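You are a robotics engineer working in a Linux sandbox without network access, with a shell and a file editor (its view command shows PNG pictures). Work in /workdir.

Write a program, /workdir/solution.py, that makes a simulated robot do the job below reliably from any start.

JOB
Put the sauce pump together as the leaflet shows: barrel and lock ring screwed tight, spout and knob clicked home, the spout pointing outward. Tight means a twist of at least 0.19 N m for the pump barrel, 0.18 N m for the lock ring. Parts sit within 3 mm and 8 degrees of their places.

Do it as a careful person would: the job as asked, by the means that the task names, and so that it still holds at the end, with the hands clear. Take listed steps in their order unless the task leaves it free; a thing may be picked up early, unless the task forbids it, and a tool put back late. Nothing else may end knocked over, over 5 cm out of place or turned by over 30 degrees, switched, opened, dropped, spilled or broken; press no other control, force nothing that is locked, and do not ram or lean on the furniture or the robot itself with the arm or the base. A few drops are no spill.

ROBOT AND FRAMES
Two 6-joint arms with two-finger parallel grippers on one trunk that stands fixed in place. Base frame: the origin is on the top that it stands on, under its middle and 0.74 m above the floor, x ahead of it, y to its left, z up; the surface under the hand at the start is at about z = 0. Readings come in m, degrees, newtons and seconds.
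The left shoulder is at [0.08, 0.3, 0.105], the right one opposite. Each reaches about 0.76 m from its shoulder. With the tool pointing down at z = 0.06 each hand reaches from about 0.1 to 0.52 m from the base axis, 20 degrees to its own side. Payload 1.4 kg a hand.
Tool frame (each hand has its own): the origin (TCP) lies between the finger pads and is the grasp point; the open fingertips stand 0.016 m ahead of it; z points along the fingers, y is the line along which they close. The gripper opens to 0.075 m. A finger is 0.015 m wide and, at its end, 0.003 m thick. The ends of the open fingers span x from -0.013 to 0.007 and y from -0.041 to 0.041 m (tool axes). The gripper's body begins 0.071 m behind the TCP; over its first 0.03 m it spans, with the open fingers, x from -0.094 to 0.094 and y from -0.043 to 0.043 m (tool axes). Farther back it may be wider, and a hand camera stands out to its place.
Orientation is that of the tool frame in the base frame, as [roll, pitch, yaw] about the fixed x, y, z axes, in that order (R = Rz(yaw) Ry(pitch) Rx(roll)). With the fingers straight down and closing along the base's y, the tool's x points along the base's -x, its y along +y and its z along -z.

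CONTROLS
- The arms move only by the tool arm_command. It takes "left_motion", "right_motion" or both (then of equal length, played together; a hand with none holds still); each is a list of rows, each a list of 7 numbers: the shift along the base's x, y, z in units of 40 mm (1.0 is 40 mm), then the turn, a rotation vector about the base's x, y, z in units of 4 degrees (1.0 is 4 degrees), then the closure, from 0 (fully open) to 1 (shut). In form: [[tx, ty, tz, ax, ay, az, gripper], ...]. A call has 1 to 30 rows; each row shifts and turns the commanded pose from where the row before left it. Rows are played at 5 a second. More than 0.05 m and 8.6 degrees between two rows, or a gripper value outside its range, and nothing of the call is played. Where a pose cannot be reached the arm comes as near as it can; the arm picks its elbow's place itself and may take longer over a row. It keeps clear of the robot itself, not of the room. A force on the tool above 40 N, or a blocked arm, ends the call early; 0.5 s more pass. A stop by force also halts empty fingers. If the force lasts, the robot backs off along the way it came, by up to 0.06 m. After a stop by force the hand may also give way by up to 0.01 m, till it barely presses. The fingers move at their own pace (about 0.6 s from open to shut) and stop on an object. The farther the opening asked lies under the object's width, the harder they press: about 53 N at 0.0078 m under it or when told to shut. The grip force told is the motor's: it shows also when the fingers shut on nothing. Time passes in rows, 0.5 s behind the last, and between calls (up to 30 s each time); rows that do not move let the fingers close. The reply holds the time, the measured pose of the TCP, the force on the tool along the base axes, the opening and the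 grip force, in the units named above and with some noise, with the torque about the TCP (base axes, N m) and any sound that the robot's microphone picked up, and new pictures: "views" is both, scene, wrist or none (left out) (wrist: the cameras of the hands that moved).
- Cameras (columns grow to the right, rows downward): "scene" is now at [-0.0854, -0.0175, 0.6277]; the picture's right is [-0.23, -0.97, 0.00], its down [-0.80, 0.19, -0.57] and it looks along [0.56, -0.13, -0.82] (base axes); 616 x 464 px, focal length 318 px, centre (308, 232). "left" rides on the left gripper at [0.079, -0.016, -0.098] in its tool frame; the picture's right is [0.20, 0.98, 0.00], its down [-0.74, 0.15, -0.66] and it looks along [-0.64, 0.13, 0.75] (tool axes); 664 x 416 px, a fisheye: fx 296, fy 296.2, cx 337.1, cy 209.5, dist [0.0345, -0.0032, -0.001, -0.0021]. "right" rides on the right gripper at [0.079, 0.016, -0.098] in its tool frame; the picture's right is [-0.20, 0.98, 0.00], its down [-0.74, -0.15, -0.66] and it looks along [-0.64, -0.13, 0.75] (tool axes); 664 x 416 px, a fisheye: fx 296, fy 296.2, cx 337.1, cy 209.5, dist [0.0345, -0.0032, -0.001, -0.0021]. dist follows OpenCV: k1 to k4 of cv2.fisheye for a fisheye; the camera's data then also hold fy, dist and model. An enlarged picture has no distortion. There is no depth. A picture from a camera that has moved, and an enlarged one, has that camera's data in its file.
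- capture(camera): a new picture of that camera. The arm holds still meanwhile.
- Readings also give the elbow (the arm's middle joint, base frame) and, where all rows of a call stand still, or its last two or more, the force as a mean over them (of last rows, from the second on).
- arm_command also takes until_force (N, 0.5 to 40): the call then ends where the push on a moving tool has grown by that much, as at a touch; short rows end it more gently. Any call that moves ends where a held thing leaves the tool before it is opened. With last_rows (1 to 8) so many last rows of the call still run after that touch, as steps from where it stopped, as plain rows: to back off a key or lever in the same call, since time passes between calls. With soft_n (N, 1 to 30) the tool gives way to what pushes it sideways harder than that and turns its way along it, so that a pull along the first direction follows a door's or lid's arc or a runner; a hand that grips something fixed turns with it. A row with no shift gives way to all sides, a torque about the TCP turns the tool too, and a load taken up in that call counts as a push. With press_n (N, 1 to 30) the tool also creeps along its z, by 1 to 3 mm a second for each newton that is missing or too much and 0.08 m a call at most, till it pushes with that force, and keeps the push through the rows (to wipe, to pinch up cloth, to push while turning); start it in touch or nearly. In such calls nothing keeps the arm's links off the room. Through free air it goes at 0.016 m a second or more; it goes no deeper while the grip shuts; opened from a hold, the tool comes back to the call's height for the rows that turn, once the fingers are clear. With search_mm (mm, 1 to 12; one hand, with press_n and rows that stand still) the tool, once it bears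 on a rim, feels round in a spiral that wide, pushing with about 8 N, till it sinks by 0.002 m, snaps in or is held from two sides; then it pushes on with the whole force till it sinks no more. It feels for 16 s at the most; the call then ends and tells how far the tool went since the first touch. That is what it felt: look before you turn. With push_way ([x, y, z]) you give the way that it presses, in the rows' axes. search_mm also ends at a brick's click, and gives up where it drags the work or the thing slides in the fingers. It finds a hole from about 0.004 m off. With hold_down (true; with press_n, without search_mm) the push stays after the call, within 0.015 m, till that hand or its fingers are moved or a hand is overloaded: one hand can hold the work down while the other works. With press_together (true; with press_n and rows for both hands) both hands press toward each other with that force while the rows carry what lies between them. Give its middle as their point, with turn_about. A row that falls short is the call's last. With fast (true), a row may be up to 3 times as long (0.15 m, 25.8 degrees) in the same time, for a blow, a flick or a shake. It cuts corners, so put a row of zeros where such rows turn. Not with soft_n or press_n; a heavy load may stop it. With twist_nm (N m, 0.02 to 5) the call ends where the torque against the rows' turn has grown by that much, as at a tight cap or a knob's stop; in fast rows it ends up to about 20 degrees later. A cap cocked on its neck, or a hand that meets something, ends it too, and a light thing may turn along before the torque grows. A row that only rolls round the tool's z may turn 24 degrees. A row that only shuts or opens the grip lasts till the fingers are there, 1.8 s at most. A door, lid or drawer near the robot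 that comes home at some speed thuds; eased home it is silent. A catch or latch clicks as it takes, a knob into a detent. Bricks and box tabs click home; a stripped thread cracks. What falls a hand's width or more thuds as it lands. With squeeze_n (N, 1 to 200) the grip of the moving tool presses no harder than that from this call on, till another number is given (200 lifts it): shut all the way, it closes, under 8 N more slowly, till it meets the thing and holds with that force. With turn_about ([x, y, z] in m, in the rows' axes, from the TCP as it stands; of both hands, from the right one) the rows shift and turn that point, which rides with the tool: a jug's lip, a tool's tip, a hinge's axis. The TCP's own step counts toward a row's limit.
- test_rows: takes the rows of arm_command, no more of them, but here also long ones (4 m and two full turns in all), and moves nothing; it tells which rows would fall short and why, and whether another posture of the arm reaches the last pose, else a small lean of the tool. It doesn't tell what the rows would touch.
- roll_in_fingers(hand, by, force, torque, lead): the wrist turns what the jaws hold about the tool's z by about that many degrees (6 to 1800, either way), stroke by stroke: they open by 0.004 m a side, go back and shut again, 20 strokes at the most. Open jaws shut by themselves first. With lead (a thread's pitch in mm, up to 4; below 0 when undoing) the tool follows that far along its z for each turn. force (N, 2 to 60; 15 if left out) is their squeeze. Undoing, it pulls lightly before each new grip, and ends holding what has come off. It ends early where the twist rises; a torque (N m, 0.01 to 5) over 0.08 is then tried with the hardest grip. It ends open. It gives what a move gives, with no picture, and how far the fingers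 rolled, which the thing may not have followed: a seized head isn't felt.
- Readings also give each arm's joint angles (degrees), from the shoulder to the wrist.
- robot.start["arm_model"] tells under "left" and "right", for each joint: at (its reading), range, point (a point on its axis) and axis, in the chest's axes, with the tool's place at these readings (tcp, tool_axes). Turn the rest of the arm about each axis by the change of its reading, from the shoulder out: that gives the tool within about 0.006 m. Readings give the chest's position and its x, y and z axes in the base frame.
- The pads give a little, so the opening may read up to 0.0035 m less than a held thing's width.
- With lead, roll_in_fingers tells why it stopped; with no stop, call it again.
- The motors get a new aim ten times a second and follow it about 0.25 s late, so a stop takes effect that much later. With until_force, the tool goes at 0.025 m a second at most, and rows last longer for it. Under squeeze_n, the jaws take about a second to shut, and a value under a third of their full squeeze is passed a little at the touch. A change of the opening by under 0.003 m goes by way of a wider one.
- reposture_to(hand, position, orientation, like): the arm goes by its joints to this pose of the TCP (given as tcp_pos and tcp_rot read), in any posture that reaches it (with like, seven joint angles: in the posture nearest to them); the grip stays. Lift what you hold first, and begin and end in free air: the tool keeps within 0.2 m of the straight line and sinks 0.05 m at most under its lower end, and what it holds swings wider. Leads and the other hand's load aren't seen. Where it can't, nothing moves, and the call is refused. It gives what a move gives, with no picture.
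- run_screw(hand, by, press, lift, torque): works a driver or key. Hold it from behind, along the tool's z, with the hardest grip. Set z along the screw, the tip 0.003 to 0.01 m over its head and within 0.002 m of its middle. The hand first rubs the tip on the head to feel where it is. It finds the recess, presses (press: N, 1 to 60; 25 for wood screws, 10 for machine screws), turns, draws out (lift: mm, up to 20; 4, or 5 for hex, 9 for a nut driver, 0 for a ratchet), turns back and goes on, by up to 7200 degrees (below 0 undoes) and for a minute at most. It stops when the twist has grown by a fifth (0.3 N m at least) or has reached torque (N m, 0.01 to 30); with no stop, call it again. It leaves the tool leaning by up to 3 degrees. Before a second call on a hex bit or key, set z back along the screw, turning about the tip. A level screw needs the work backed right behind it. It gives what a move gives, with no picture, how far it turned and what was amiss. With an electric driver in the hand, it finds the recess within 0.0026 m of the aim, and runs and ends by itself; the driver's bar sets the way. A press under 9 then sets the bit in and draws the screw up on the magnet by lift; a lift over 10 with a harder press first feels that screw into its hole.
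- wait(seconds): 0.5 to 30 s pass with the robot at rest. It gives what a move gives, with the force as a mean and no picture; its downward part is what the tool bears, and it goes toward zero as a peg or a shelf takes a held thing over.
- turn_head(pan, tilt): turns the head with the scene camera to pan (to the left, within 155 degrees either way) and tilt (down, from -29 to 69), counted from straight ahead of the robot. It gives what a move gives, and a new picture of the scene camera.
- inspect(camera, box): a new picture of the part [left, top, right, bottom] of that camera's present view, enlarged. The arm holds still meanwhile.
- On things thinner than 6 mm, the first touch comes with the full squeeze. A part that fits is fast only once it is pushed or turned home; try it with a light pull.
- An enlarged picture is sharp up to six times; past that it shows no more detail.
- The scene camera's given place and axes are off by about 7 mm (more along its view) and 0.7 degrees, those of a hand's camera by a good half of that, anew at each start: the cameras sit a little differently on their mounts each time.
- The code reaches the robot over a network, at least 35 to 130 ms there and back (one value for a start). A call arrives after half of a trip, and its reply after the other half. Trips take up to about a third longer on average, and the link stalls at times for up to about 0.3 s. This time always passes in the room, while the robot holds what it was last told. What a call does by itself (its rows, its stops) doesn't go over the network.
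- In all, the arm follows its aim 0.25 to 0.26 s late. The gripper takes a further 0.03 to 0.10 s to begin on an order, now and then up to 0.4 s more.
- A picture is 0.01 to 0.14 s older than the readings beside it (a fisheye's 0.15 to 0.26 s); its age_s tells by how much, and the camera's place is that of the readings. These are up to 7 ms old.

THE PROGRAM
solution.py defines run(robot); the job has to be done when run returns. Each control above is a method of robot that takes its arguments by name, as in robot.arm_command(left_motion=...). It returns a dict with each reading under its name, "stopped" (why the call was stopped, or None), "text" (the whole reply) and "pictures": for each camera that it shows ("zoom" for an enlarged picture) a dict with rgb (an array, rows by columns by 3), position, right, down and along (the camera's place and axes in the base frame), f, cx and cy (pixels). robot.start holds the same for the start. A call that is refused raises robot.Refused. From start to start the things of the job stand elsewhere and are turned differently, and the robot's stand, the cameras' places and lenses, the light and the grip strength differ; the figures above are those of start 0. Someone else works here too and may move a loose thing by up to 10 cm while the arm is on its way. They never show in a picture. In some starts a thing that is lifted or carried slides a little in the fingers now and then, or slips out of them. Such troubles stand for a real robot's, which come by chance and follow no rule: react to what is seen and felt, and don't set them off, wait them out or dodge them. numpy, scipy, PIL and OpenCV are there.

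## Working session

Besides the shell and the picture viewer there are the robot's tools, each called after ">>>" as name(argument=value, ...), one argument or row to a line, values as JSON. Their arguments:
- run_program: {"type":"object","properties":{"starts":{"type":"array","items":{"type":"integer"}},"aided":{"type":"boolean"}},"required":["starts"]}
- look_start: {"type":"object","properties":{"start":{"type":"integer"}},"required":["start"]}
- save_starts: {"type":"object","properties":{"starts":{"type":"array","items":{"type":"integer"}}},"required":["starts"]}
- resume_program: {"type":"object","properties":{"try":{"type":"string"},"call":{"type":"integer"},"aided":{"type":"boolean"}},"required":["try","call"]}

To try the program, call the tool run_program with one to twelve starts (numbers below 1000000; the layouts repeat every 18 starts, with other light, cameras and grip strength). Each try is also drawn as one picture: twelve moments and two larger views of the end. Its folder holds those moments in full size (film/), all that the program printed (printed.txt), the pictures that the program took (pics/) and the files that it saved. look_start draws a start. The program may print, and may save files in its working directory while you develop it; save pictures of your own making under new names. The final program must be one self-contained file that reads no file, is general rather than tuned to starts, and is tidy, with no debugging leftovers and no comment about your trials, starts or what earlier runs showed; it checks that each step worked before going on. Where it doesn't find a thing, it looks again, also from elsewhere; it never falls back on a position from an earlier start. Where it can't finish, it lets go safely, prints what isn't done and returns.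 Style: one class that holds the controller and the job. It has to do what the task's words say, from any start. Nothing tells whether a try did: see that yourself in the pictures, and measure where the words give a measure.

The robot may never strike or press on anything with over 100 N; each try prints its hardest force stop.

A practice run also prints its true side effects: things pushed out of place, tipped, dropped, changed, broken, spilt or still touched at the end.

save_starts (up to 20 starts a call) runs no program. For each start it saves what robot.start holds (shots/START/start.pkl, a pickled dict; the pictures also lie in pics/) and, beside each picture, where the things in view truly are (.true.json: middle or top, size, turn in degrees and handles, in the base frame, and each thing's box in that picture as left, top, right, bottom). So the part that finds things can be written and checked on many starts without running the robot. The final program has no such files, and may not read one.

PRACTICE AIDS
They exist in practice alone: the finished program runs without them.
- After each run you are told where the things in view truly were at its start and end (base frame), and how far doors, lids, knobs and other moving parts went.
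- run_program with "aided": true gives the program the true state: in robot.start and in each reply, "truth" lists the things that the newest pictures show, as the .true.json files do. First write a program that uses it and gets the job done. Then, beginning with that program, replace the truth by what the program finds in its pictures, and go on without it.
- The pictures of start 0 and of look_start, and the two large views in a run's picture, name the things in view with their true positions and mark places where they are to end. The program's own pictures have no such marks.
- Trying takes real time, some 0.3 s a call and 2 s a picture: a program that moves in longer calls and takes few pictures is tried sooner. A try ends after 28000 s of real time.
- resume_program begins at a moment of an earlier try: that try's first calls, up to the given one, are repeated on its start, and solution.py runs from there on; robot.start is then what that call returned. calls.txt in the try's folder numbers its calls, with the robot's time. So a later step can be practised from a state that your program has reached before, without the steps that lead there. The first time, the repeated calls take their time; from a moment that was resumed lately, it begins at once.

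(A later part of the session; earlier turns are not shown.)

```bash
cd /workdir && ls && wc -l src/* pump.py && cat build.sh && cat solution.py | head -30
```

```text
__pycache__
build.sh
dev
old
pics
pump.py
runs
shots
solution.py
src
start0
tmp
tools.py
   224 src/10_geometry.py
   195 src/20_calibration.py
   190 src/30_shapes.py
    31 src/35_parts.py
   306 src/40_vision.py
   276 src/50_planning.py
   389 src/60_controller.py
   155 src/70_handling.py
   163 src/80_fitting.py
   138 src/90_job.py
  2067 pump.py
  4134 total
#!/bin/sh
cd /workdir; cat src/*.py > pump.py
import sys; sys.path.insert(0,'/workdir/dev')
from rig import *
def run(robot): guarded(Rig(robot))
```

```bash
cd /workdir && cat src/10_geometry* src/20_calibration* src/30_shapes*
```

```text
"""Puts the sauce pump together.

The program first calibrates the scene camera and both arms on the tape frame of the bench. It
finds the parts by fitting their known shapes to the edges in enlarged pictures, and it measures
every part again in the hand before it fits it. Lengths are in m, angles in radians unless named.
"""
from collections import namedtuple
from itertools import product

import cv2
import numpy as np
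from scipy.ndimage import binary_closing, label, maximum, median_filter
from scipy.optimize import least_squares
from scipy.spatial import cKDTree
from scipy.spatial.transform import Rotation
from scipy.stats import siegelslopes

MM = 0.001
DEG = np.pi / 180
UP = np.array([0.0, 0.0, 1.0])


# ---------------------------------------------------------------- poses

def rot_x(a):
    return np.array([[1, 0, 0], [0, np.cos(a), -np.sin(a)], [0, np.sin(a), np.cos(a)]])


def rot_y(a):
    return np.array([[np.cos(a), 0, np.sin(a)], [0, 1, 0], [-np.sin(a), 0, np.cos(a)]])


def rot_z(a):
    return np.array([[np.cos(a), -np.sin(a), 0], [np.sin(a), np.cos(a), 0], [0, 0, 1]])


def rotation(vector):
    return Rotation.from_rotvec(vector).as_matrix()


def rotation_vector(R):
    return Rotation.from_matrix(R).as_rotvec()


def pose(R=np.eye(3), p=(0, 0, 0)):
    T = np.eye(4)
    T[:3, :3], T[:3, 3] = R, p
    return T


def inverse(T):
    return pose(T[:3, :3].T, -T[:3, :3].T @ T[:3, 3])


def apply(T, points):
    return np.asarray(points) @ T[:3, :3].T + T[:3, 3]


def nudge(x):
    """The pose of a shift x[:3] and a rotation vector x[3:]."""
    return pose(rotation(x[3:6]), x[:3])


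def shifted(T, shift):
    return pose(T[:3, :3], T[:3, 3] + shift)


def standing(x, y, z=0.0, yaw=0.0):
    return pose(rot_z(yaw), (x, y, z))


def heading(T):
    return np.arctan2(T[1, 0], T[0, 0])


def lean(T):
    return np.arccos(np.clip(T[2, 2], -1, 1))


def has_fallen(T):
    return lean(T) > 60 * DEG


def footing(T):
    """The level frame of a part that rests at T; the axis of a fallen part lies along its x."""
    return standing(*T[:3, 3], np.arctan2(T[1, 2], T[0, 2]) if has_fallen(T) else heading(T))


def wrapped(angle):
    return (angle + np.pi) % (2 * np.pi) - np.pi


def norm(v):
    return np.linalg.norm(v, axis=-1)


def unit(v):
    return v / (norm(v)[..., None] + 1e-12)


def tool_axes(yaw, tilt=0.0):
    """Fingers down, the camera looking toward yaw, the fingers leaning that way by tilt."""
    return rot_z(yaw) @ rot_y(-tilt) @ np.diag([-1.0, 1.0, -1.0])


# ---------------------------------------------------------------- arms

SIDE, OTHER = {"left": 1, "right": -1}, {"left": "right", "right": "left"}
UPPER_ARM, FOREARM, WRIST_LINK = 0.264, np.array([-0.06, 0.0, 0.245]), 0.074
WRIST = np.array([-0.044, 0.0, -0.1663])
JOINT_LOW = np.array([-140, -85, 22, -88, -88, -118]) * DEG
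JOINT_HIGH = np.array([140, 115, 165, 88, 88, 118]) * DEG
FULL_OPENING = 0.075


def shoulder(hand):
    return np.array([0.06, 0.3 * SIDE[hand], 0.105])


def link_frames(hand, q):
    """The frames of the six joints and of the tool."""
    steps = ((rot_z(q[0]), shoulder(hand)), (rot_y(q[1]), (0.02, 0, 0)), (rot_y(q[2]), (0, 0, UPPER_ARM)),
             (rot_y(q[3]), FOREARM), (rot_x(q[4]), (0, 0, WRIST_LINK)), (rot_z(q[5]), (0, 0, 0)),
             (np.eye(3), -WRIST))
    frames = [np.eye(4)]
    for R, p in steps:
        frames.append(frames[-1] @ pose(R, p))
    return frames[1:]


def joint_angles(hand, T):
    """The elbow-up joint angles for a tool pose; a pose out of range gives a stretched arm."""
    wrist = apply(T, WRIST) - shoulder(hand)
    swing = np.arctan2(wrist[1], wrist[0])
    R = rot_z(-swing) @ T[:3, :3]
    bend = -np.arcsin(np.clip(R[1, 2], -1, 1))
    pitch = np.arctan2(R[0, 2], R[2, 2]) % (2 * np.pi)
    roll = heading(rot_x(-bend) @ rot_y(-pitch) @ R)
    out = np.hypot(wrist[0], wrist[1]) - 0.02 - WRIST_LINK * np.sin(pitch)
    up = wrist[2] - WRIST_LINK * np.cos(pitch)
    fore = norm(FOREARM)
    fold = np.arccos(np.clip((out ** 2 + up ** 2 - UPPER_ARM ** 2 - fore ** 2) / (2 * UPPER_ARM * fore), -1, 1))
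    lift = np.arctan2(out, up) - np.arctan2(fore * np.sin(fold), UPPER_ARM + fore * np.cos(fold))
    elbow = fold + np.arctan2(-FOREARM[0], FOREARM[2])
    return np.array([swing, lift, elbow, pitch - lift - elbow, bend, roll])


def gravity_load(hand, q):
    """Roughly the torque of the arm's own weight on each joint."""
    frames = link_frames(hand, q)
    at = [F[:3, 3] for F in frames]
    masses = ((1, (at[1] + at[2]) / 2, 1.2), (2, (at[2] + at[3]) / 2, 1.0), (3, at[4], 0.45),
              (5, apply(frames[5], (0.01, 0, 0.07)), 1.0))
    load = np.zeros(6)
    for joint, axis in enumerate((2, 1, 1, 1, 0, 2)):
        arm = sum(mass * (centre - at[joint]) for link, centre, mass in masses if link >= joint)
        load[joint] = 9.8 * (arm[0] * frames[joint][1, axis] - arm[1] * frames[joint][0, axis])
    return load


def nominal_mount(hand):
    """The hand camera's pose in the tool frame, as drawn."""
    s = SIDE[hand]
    axes = np.array([[0.203 * s, 0.979, 0.0], [-0.737, 0.153 * s, -0.658], [-0.644, 0.133 * s, 0.753]]).T
    return pose(Rotation.from_matrix(axes).as_matrix(), (0.0787, -0.0163 * s, -0.0976))


# ---------------------------------------------------------------- pictures

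def project(picture, points, camera=None):
    """Pixel places of points; the pixel in row 0, column 0 spans from 0 to 1."""
    camera = picture["pose"] if camera is None else camera
    c = (np.asarray(points) - camera[:3, 3]) @ camera[:3, :3]
    if "dist" in picture:
        off = np.hypot(c[..., 0], c[..., 1]) + 1e-12
        angle = np.arctan2(off, c[..., 2])
        scale = angle * np.polyval([*picture["dist"][::-1], 1], angle ** 2) / off
    else:
        scale = 1 / np.maximum(c[..., 2], 1e-6)
    focal = (picture["f"], picture.get("fy", picture["f"]))
    return c[..., :2] * scale[..., None] * focal + (picture["cx"], picture["cy"])


def sight_lines(picture, pixels):
    """Unit rays through pixels, in the camera's frame."""
    xy = (np.asarray(pixels, float) - (picture["cx"], picture["cy"])) / (picture["f"], picture.get("fy", picture["f"]))
    if "dist" not in picture:
        return unit(np.concatenate([xy, np.ones_like(xy[..., :1])], -1))
    off = angle = norm(xy)[..., None] + 1e-12
    for _ in range(8):
        angle = off / np.polyval([*picture["dist"][::-1], 1], angle ** 2)
    return np.concatenate([xy / off * np.sin(angle), np.cos(angle)], -1)


def on_plane(picture, pixels, z=0.0):
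    camera = picture["pose"]
    rays = sight_lines(picture, pixels) @ camera[:3, :3].T
    return camera[:3, 3] + rays * ((z - camera[2, 3]) / rays[..., 2:])


def sample(image, pixels):
    """A float image's values at pixel places of any shape; NaN outside it."""
    flat = np.clip(pixels.reshape(-1, 2) - 0.5, -10, 5000).astype(np.float32)
    block = np.vstack([flat, np.zeros((1000 - len(flat) % 1000, 2), np.float32)]).reshape(-1, 1000, 2)
    values = cv2.remap(image, block, None, cv2.INTER_LINEAR, borderValue=(np.nan,) * 4)
    return values.reshape(-1, *image.shape[2:])[:len(flat)].reshape(pixels.shape[:-1] + image.shape[2:])


def blurred(image, sigma):
    return cv2.GaussianBlur(image, (0, 0), sigma)


def yellowness(rgb):
    return (np.minimum(rgb[..., 0], 1.25 * rgb[..., 1]) - rgb[..., 2]) / (rgb.mean(-1) + 15)


def off_line(camera, points, tangents, rays):
    """The angle by which each ray of the camera misses its line."""
    across = unit(np.cross(points - camera[:3, 3], tangents))
    return (across * (rays @ camera[:3, :3].T)).sum(-1)


def robust_fit(residuals, start, scale=0.4):
    return least_squares(residuals, start, loss="soft_l1", f_scale=scale, x_scale=1e-3, max_nfev=25, ftol=1e-5)


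# ---------------------------------------------------------------- landmarks and calibration

TAPE_SIZE, TAPE_WIDTH = np.array([0.268, 0.568]), 0.012
PLATE_HOLES = np.array([[x, s * y, 0.0] for s in (1, -1) for y in (0.21, 0.25) for x in (0.04, 0.08)])


def tape_line(frame):
    """Points and tangents on the middle of the tape frame (x, y, yaw, depth, width)."""
    points, tangents = [], []
    for along, count in ((0, 20), (1, 40)):
        for side in (-1, 1):
            p = np.zeros((count, 3))
            p[:, along] = np.linspace(-1, 1, count) * (frame[3 + along] / 2 - 0.015)
            p[:, 1 - along] = side * frame[4 - along] / 2
            points.append(p)
            tangents.append(np.tile(np.eye(3)[along], (count, 1)))
    place = standing(frame[0], frame[1], 0, frame[2])
    return apply(place, np.vstack(points)), np.vstack(tangents) @ place[:3, :3].T


def yellow_map(picture, sigma):
    return blurred(np.clip(yellowness(picture["rgb"]) - 0.15, 0, 0.5), sigma)


def guess_tape(picture):
    """The tape frame, to a centimetre, from a whole scene picture."""
    yellow = yellow_map(picture, 1.5)
    shifts = np.array(list(product(np.arange(0.2, 0.5, 0.008), np.arange(-0.3, 0.3, 0.008), [0.0])))
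    best = []
    for yaw in np.arange(-12, 13, 2) * DEG:
        points = tape_line([0, 0, yaw, *TAPE_SIZE])[0][::2]
        score = np.nansum(sample(yellow, project(picture, shifts[:, None] + points)), 1)
        best.append((score.max(), *shifts[score.argmax(), :2], yaw))
    return np.array([*max(best)[1:], *TAPE_SIZE])


def see_tape(picture, camera, frame, reach):
    """Indices into tape_line where the tape is plainly seen, and the rays to its middle there."""
    points, tangents = tape_line(frame)
    across, step = np.cross(tangents, UP), 0.4 * MM
    offsets = np.arange(-TAPE_WIDTH / 2 - reach, TAPE_WIDTH / 2 + reach, step)
    strips = sample(picture["rgb"], project(picture, points[:, None] + offsets[:, None] * across[:, None], camera))
    found, middles = [], []
    for i in np.nonzero(np.isfinite(strips).all((1, 2)))[0]:
        yellow, grey = yellowness(strips[i]), strips[i].mean(-1)
        low, high = np.percentile(yellow, (15, 85))
        level = (low + high) / 2
        flanks = np.nonzero(np.diff(yellow > level))[0]
        if high - low < 0.4 or grey.min() < 0.55 * np.median(grey) or len(flanks) != 2 or yellow[0] > level:
            continue
        edges = offsets[flanks] + step * (level - yellow[flanks]) / (yellow[flanks + 1] - yellow[flanks])
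        if abs(edges[1] - edges[0] - TAPE_WIDTH) < 3 * MM:
            found.append(i)
            middles.append(points[i] + edges.mean() * across[i])
    return np.array(found, int), unit(apply(inverse(camera), np.reshape(middles, (-1, 3))))


def see_plate_holes(tiles):
    """Rays to the holes in the arms' base plates, as (index into PLATE_HOLES, ray)."""
    found = []
    for tile in tiles:
        grey = tile["rgb"].mean(-1)
        bright = (grey > 1.45 * cv2.medianBlur(grey.astype(np.uint8), 31)).astype(np.uint8)
        _, _, stats, centres = cv2.connectedComponentsWithStats(bright)
        for (_, _, width, height, area), centre in zip(stats[1:], centres[1:] + 0.5):
            spot = on_plane(tile, centre)
            size = 0.0056 * tile["f"] / ((spot - tile["pose"][:3, 3]) @ tile["pose"][:3, 2])
            round_hole = 0.7 < min(width, height) / size and max(width, height) / size < 1.5 and area > 0.5 * size ** 2
            if round_hole and norm(PLATE_HOLES - spot).min() < 0.04:
                found.append((spot, sight_lines(tile, centre)))
    matches = []
    for first in (0, 4) if found else ():
        misses = np.array([spot for spot, _ in found])[:, None] - PLATE_HOLES[first:first + 4]
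        shift = max(misses.reshape(-1, 3), key=lambda s: (norm(misses - s) < 0.005).any(0).sum() - 60 * norm(s))
        fits = norm(misses - shift) < 0.005
        if fits.any(0).sum() >= 3:
            matches += [(first + hole, found[k][1]) for k, hole in zip(*np.nonzero(fits))]
    return matches


def calibrate_scene(whole, tiles):
    """The true pose of the scene camera and the tape frame, or None if the landmarks are missing."""
    holes = see_plate_holes(tiles)
    if len({hole for hole, _ in holes}) < 5:
        return None
    spots, hole_rays = PLATE_HOLES[[hole for hole, _ in holes]], np.array([ray for _, ray in holes])
    camera, frame = whole["pose"], guess_tape(whole)
    x, seen, rays = np.r_[np.zeros(6), frame], [], []

    def residuals(x, with_holes):
        trial = camera @ nudge(x)
        points, tangents = tape_line(x[6:])
        hole_misses = np.cross(unit(apply(inverse(trial), spots)), hole_rays).ravel()
        return np.r_[1200 * off_line(trial, points[seen], tangents[seen], rays), 2400 * with_holes * hole_misses,
                     x[:3] / 0.02, x[3:6] / 0.04, (x[9:] - TAPE_SIZE) / 0.002]

    for reach, with_holes in ((0.016, 0), (0.012, 1), (0.008, 1)):
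        views = [see_tape(tile, camera @ nudge(x), x[6:], reach) for tile in tiles]
        seen, rays = (np.concatenate(column) for column in zip(*views))
        if len(seen) < 30:
            return None
        x = robust_fit(lambda x: residuals(x, with_holes), x).x
    return camera @ nudge(x), x[6:]


# An arm's errors: its base (6), joint zeros (6), sag under load (6) and the camera's mount (6).
ERROR_SPREAD = np.repeat([0.012, 0.02, 0.04, 0.006, 0.004, 0.01], [3, 3, 6, 6, 3, 3])
Sighting = namedtuple("Sighting", "joints load points tangents rays")


def camera_pose(hand, errors, joints, load):
    """Where the hand camera truly is at these joint readings."""
    tool = link_frames(hand, joints + errors[6:12] + errors[12:18] * load)[-1]
    return nudge(errors[:6]) @ tool @ nominal_mount(hand) @ nudge(errors[18:])


def aim_at_tape(picture, camera, frame, doubt):
    """The camera pose, turned by about doubt at most, from which the tape is seen as in the picture."""
    points, tangents = tape_line(frame)
    pivot = np.array([0.0, 0.0, 0.12])
    turns = np.array(list(product(np.linspace(-2, 2, 13) * doubt, repeat=3)))
    seen = np.einsum("kji,nj->kni", rotation(turns), apply(inverse(camera), points) - pivot) + pivot
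    score = np.nansum(sample(yellow_map(picture, 3), project(picture, seen, np.eye(4))), 1)
    turn = turns[np.argmax(score - 0.5 * (norm(turns) / doubt) ** 2)]
    x = np.r_[pivot - rotation(turn) @ pivot, turn]
    for reach in (0.014, 0.014, 0.008):
        found, rays = see_tape(picture, camera @ nudge(x), frame, reach)
        if len(found) < 12:
            return None
        x = robust_fit(lambda x: np.r_[300 * off_line(camera @ nudge(x), points[found], tangents[found], rays),
                                       x[:3] / 0.02, x[3:] / 0.2], x).x
    return camera @ nudge(x)


def sight_tape(hand, picture, errors, frame, search=0.0):
    """What a hand picture shows of the tape, which is looked for up to the angle search from its expected place."""
    load = gravity_load(hand, picture["joints"])
    camera = camera_pose(hand, errors, picture["joints"], load)
    camera = aim_at_tape(picture, camera, frame, search) if search else camera
    if camera is None:
        return None
    found, rays = see_tape(picture, camera, frame, 0.007)
    points, tangents = tape_line(frame)
    return Sighting(picture["joints"], load, points[found], tangents[found], rays)


def fit_arm(hand, sightings, errors):
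    """The arm's errors that explain the sightings, and how many pixels are left unexplained."""
    def residuals(x):
        misses = [300 * off_line(camera_pose(hand, x, s.joints, s.load), s.points, s.tangents, s.rays) for s in sightings]
        return np.concatenate(misses + [0.6 * x / ERROR_SPREAD])

    fit = robust_fit(residuals, errors, 0.5)
    return fit.x, np.median(np.abs(fit.fun))


def calibrate_arm(hand, pictures, frame):
    """The arm's errors from hand pictures of the tape frame, or None if these do not agree."""
    errors, sightings = np.zeros(24), []
    for picture in pictures:
        sighting = sight_tape(hand, picture, errors, frame, (4 if len(sightings) < 4 else 1.5) * DEG)
        if sighting is not None:
            sightings.append(sighting)
            errors = fit_arm(hand, sightings, errors)[0] if len(sightings) in (4, 8) else errors
    if len(sightings) < 6:
        return None
    errors = fit_arm(hand, sightings, errors)[0]
    sightings = [sight_tape(hand, picture, errors, frame) for picture in pictures]
    errors, left = fit_arm(hand, sightings, errors)
    return errors if left < 0.5 and sum(len(s.rays) > 15 for s in sightings) >= 6 else None


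# The outline of a fingertip as the hand camera sees it, in mm from the middle of its inner face.
FINGER_OUTLINE = np.array([(-32.2, 0.9, -17.2), (-16.3, 0.3, 2.8), (-4.2, -0.1, 14), (6, -0.1, 14), (6, 2.8, 14),
                           (6, 7.6, -12.7), (6, 13.7, -27.2)]) * MM


def calibrate_mount(hand, errors, pictures):
    """The hand camera's pose in the frame of the fingers, from pictures taken with the jaws open."""
    steady = np.percentile([picture["rgb"] for picture in pictures], 85, axis=0).astype(np.float32)
    picture = dict(pictures[0], rgb=steady, pose=nominal_mount(hand) @ nudge(errors[18:]))
    along = np.linspace(0.15, 0.85, 8)[:, None, None]
    points = (FINGER_OUTLINE[:-1] + along * np.diff(FINGER_OUTLINE, axis=0)).reshape(-1, 3) + (0, FULL_OPENING / 2, 0)
    tangents = np.tile(unit(np.diff(FINGER_OUTLINE, axis=0)), (len(along), 1))
    points, tangents = (np.vstack([v, v * (1, -1, 1)]) for v in (points, tangents))
    field = blurred(edge_field(np.minimum(steady, np.median(steady) * 0.7), 1.2), 1)
    shifts = np.array(list(product(np.arange(-4, 5), np.arange(-4, 5), np.arange(-16, 17)))) * MM
    scores = agreement(field, project(picture, points - shifts[:, None]), edge_normals(picture, points, tangents)[1])
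    camera, shift = picture["pose"], shifts[scores.mean(1).argmax()]
    for reach in (1.2 * MM, 0.8 * MM):
        rays, weights = nearest_edges(dict(picture, pose=shifted(camera, shift)), points, tangents, reach)
        shift = robust_fit(lambda s: 300 * weights * off_line(shifted(camera, s), points, tangents, rays), shift).x
    return shifted(camera, shift)


# ---------------------------------------------------------------- shapes

Block = namedtuple("Block", "radius low high edges bevel x half")
Shape = namedtuple("Shape", "colour blocks bores pipe wire", defaults=((), (), None, None))


def block(radius, low, high, edges="", bevel=0, x=0, half=(0, 0)):
    """An upright cylinder, or a plate with round corners, in mm. Its edges that show in pictures are named
    by letters: t for top, b for bottom, s for sides. It narrows by bevel at the top, or widens if that is below 0."""
    return Block(radius * MM, low * MM, high * MM, edges, bevel * MM, x * MM, np.array(half) * MM)


def pipe(*knots):
    """A bent rod in the x-z plane through knots (x, z, radius) in mm, as a chain of balls."""
    knots = np.array(knots) * MM
    run = np.r_[0, np.cumsum(norm(np.diff(knots[:, :2], axis=0)))]
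    x, z, radius = (np.interp(np.linspace(0, run[-1], int(run[-1] / 0.003) + 1), run, k) for k in knots.T)
    return np.c_[x, 0 * x, z, radius]


def coil(radius, wire, turns, heights):
    """A spring whose wire passes these heights after these turns, in mm, as a chain of balls."""
    along = np.arange(turns[0], turns[-1], 1 / 32)
    return MM * np.c_[radius * np.cos(2 * np.pi * along), radius * np.sin(2 * np.pi * along),
                      np.interp(along, turns, heights), np.full(len(along), wire)]


def block_distance(b, points):
    out_x, out_y = np.abs(points[..., 0] - b.x) - b.half[0], np.abs(points[..., 1]) - b.half[1]
    narrowing = np.sign(b.bevel) * np.clip(points[..., 2] - b.high + abs(b.bevel), 0, abs(b.bevel))
    side = np.hypot(np.maximum(out_x, 0), np.maximum(out_y, 0)) - b.radius + narrowing
    end = np.maximum(b.low - points[..., 2], points[..., 2] - b.high)
    return np.hypot(np.maximum(side, 0), np.maximum(end, 0)) + np.minimum(np.maximum(side, end), 0)


def distance(shape, points):
    """How far points, given in the shape's frame, lie outside it; below 0 inside."""
    d = np.full(points.shape[:-1], 1.0)
    for b in shape.blocks:
        d = np.minimum(d, block_distance(b, points))
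    for b in shape.bores:
        wider = b._replace(low=b.low - MM, high=b.high + MM, bevel=b.bevel - MM * (b.bevel < 0))
        d = np.maximum(d, -block_distance(wider, points))
    if shape.pipe is not None:
        squares = (points ** 2).sum(-1)[..., None] - 2 * points @ shape.pipe[:, :3].T + (shape.pipe[:, :3] ** 2).sum(1)
        d = np.minimum(d, (np.sqrt(np.abs(squares)) - shape.pipe[:, 3]).min(-1))
    return d


def rim(b, z, spacing):
    """Points and tangents round a block at height z."""
    count = 4 * max(5, int(np.pi * b.radius / 2 / spacing)) if not b.half.any() else 4 * max(1, int(b.radius / spacing))
    angles = (np.arange(count) + 0.5) * 2 * np.pi / count
    out = np.c_[np.cos(angles), np.sin(angles)]
    points, normals = [np.sign(out) * b.half + b.radius * out], [out]
    for axis, side in product((0, 1), (-1, 1)):
        run = np.arange(spacing / 2 - b.half[1 - axis], b.half[1 - axis], spacing)[:, None]
        normals.append(np.tile(side * np.eye(2)[axis], (len(run), 1)))
        points.append(normals[-1] * (b.half + b.radius) + run * np.eye(2)[1 - axis])
    points, normals = np.vstack(points) + (b.x, 0), np.vstack(normals)
    return np.c_[points, np.full(len(points), z)], np.c_[-normals[:, 1], normals[:, 0], np.zeros(len(points))]


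def flanks(b, eye, spacing):
    """The upright lines along which a block's side turns away from the eye."""
    heights = np.arange(b.low + spacing / 2, b.high, spacing)
    for corner, side in product(product((-1, 1), repeat=2), (-1, 1)):
        centre = b.half * corner + (b.x, 0)
        to_eye = eye[:2] - centre
        angle = np.arctan2(to_eye[1], to_eye[0]) + side * np.arccos(b.radius / max(norm(to_eye), b.radius))
        out = np.array([np.cos(angle), np.sin(angle)])
        if (out * corner > 0).all():
            yield np.c_[np.tile(centre + b.radius * out, (len(heights), 1)), heights], np.tile(UP, (len(heights), 1))


def pipe_outline(chain, eye):
    centres, radii = chain[:, :3], chain[:, 3:]
    if len(chain) == 1:
        view = unit(eye - centres[0])
        across = unit(np.cross(view, (0.3, 1, 0)))
        out = rotation(np.linspace(0, 2 * np.pi, 40, endpoint=False)[:, None] * view) @ across
        return [(centres + radii * out, np.cross(view, out))]
    along = unit(np.gradient(centres, axis=0))
    return [(centres + side * radii * unit(np.cross(along, eye - centres)), along) for side in (-1, 1)]


def sight_steps(points, eye, reach=150):
    """Points on the lines from points toward the eye, up to reach in mm."""
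    return points[:, None] + unit(eye - points)[:, None] * np.r_[1:30:1.5, 30:reach:3][:, None] * MM


def outline(shape, eye, spacing=0.0025):
    """Points and tangents of the shape's edges that are seen from eye, all in the shape's frame."""
    if shape.wire is not None:
        return tuple(np.vstack(column) for column in zip(*pipe_outline(shape.wire, eye)))
    lines = [] if shape.pipe is None else pipe_outline(shape.pipe, eye)
    for b in (*shape.blocks, *shape.bores):
        rims = {("b", b.radius, b.low), ("t", b.radius, b.high - abs(b.bevel)), ("t", b.radius - b.bevel, b.high)}
        lines += [rim(b._replace(radius=radius), z, spacing) for letter, radius, z in sorted(rims) if letter in b.edges]
        lines += flanks(b, eye, spacing) if "s" in b.edges else []
    points, tangents = (np.vstack(column) for column in zip(*lines))
    seen = (distance(shape, sight_steps(points, eye)).min(1) > -0.2 * MM) & (np.abs(distance(shape, points)) < 0.5 * MM)
    return points[seen], tangents[seen]


def joint_outline(solids, eye, spacing=0.0025):
    """As outline, for several (shape, pose) that hide each other."""
    lines = []
    for k, (shape, T) in enumerate(solids):
        points, tangents = outline(shape, apply(inverse(T), eye), spacing)
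        points, tangents = apply(T, points), tangents @ T[:3, :3].T
        seen = distance_to(solids[:k] + solids[k + 1:], sight_steps(points, eye)).min(1) > 0.1 * MM
        lines.append((points[seen], tangents[seen]))
    return tuple(np.vstack(column) for column in zip(*lines))


def surface(shape, spacing=0.006):
    """Points all over the shape."""
    points = []
    for b in shape.blocks:
        points += [rim(b, z, spacing)[0] for z in np.linspace(b.low, b.high, int((b.high - b.low) / spacing) + 2)]
        for inset in np.arange(spacing, b.radius + b.half[1], spacing):
            inner = b._replace(radius=max(b.radius - inset, 0), half=b.half - max(inset - b.radius, 0))
            points.append(rim(inner, b.high, 1.5 * spacing)[0])
    if shape.pipe is not None:
        ways = unit(np.array([way for way in product((-1, 0, 1), repeat=3) if any(way)], float))
        points.append((shape.pipe[::2, None, :3] + shape.pipe[::2, None, 3:] * ways).reshape(-1, 3))
    points = np.vstack(points)
    points = points[distance(shape, points) < 0.5 * MM]
    return points[np.unique(np.round(points / (0.6 * spacing)), axis=0, return_index=True)[1]]


def extent(shape):
    """The radius round the origin within which the shape lies."""
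    reaches = [np.hypot(abs(b.x) + norm(b.half) + b.radius, b.high) for b in shape.blocks]
    return max(reaches + ([] if shape.pipe is None else list(norm(shape.pipe[:, :3]) + shape.pipe[:, 3])))


def distance_to(solids, points):
    """How far points lie from the nearest of the solids, each a (shape, pose); at least 0.02 if far."""
    d = np.full(points.shape[:-1], 0.02)
    for shape, T in solids:
        near = norm(points - T[:3, 3]) < extent(shape) + 0.02
        if near.any():
            d[near] = np.minimum(d[near], distance(shape, apply(inverse(T), points[near])))
    return d


def floor_distance(solids, points):
    """How far points lie outside the patches of bench that the solids take up."""
    d = np.full(points.shape[:-1], 1.0)
    for shape, T in solids:
        if shape.blocks and not has_fallen(T):
            for b in (b for b in shape.blocks if b.low < 0.01):
                d = np.minimum(d, block_distance(b._replace(low=-1, high=1), apply(inverse(T), points)))
        else:
            d = np.minimum(d, distance(shape._replace(bores=()), apply(inverse(T), points + UP * 0.008)))
    return d


def rod_distance(points, a, b, radius):
    along = np.clip((points - a) @ (b - a) / ((b - a) @ (b - a)), 0, 1)
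    return norm(points - a - along[..., None] * (b - a)) - radius


def outside(*gaps):
    """The distance from a box-like solid, given the gaps to it along its three axes."""
    return np.sqrt(sum(np.maximum(gap, 0) ** 2 for gap in gaps)) + np.minimum(np.maximum.reduce(gaps), 0)


FINGER_TIP = 0.0165


def finger_distance(points, opening):
    """How far points in the tool frame lie from the fingers, which are flat blades that widen upward."""
    x, y, z = points[..., 0] / MM, (np.abs(points[..., 1]) - opening / 2) / MM, points[..., 2] / MM
    rear, thick = np.interp(z, (-58, -45, -17, 14), (-92, -62, -33, -4.5)), np.interp(z, (-58, -27, -13, 14), (37, 14, 7.6, 3))
    return MM * outside(np.maximum(x - 6.5, 0.7 * (rear - x)), np.maximum(-y, 0.95 * (y - thick)),
                        np.maximum(z - FINGER_TIP / MM, -70 - z))


def body_distance(hand, points):
    """How far points in the tool frame lie from the gripper's rail, motor and camera."""
    rail = outside(*np.moveaxis(np.abs(points - (-0.043, 0, -0.08)) - (0.051, 0.05, 0.02), -1, 0))
    motor = rod_distance(points, np.array([-0.044, 0, -0.1]), WRIST, 0.036)
    camera = np.array([0.084, -0.016 * SIDE[hand], -0.104])
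    return np.minimum.reduce([rail, motor, norm(points - camera) - 0.026,
                              rod_distance(points, camera, np.array([0.0, 0.0, -0.125]), 0.016)])
```

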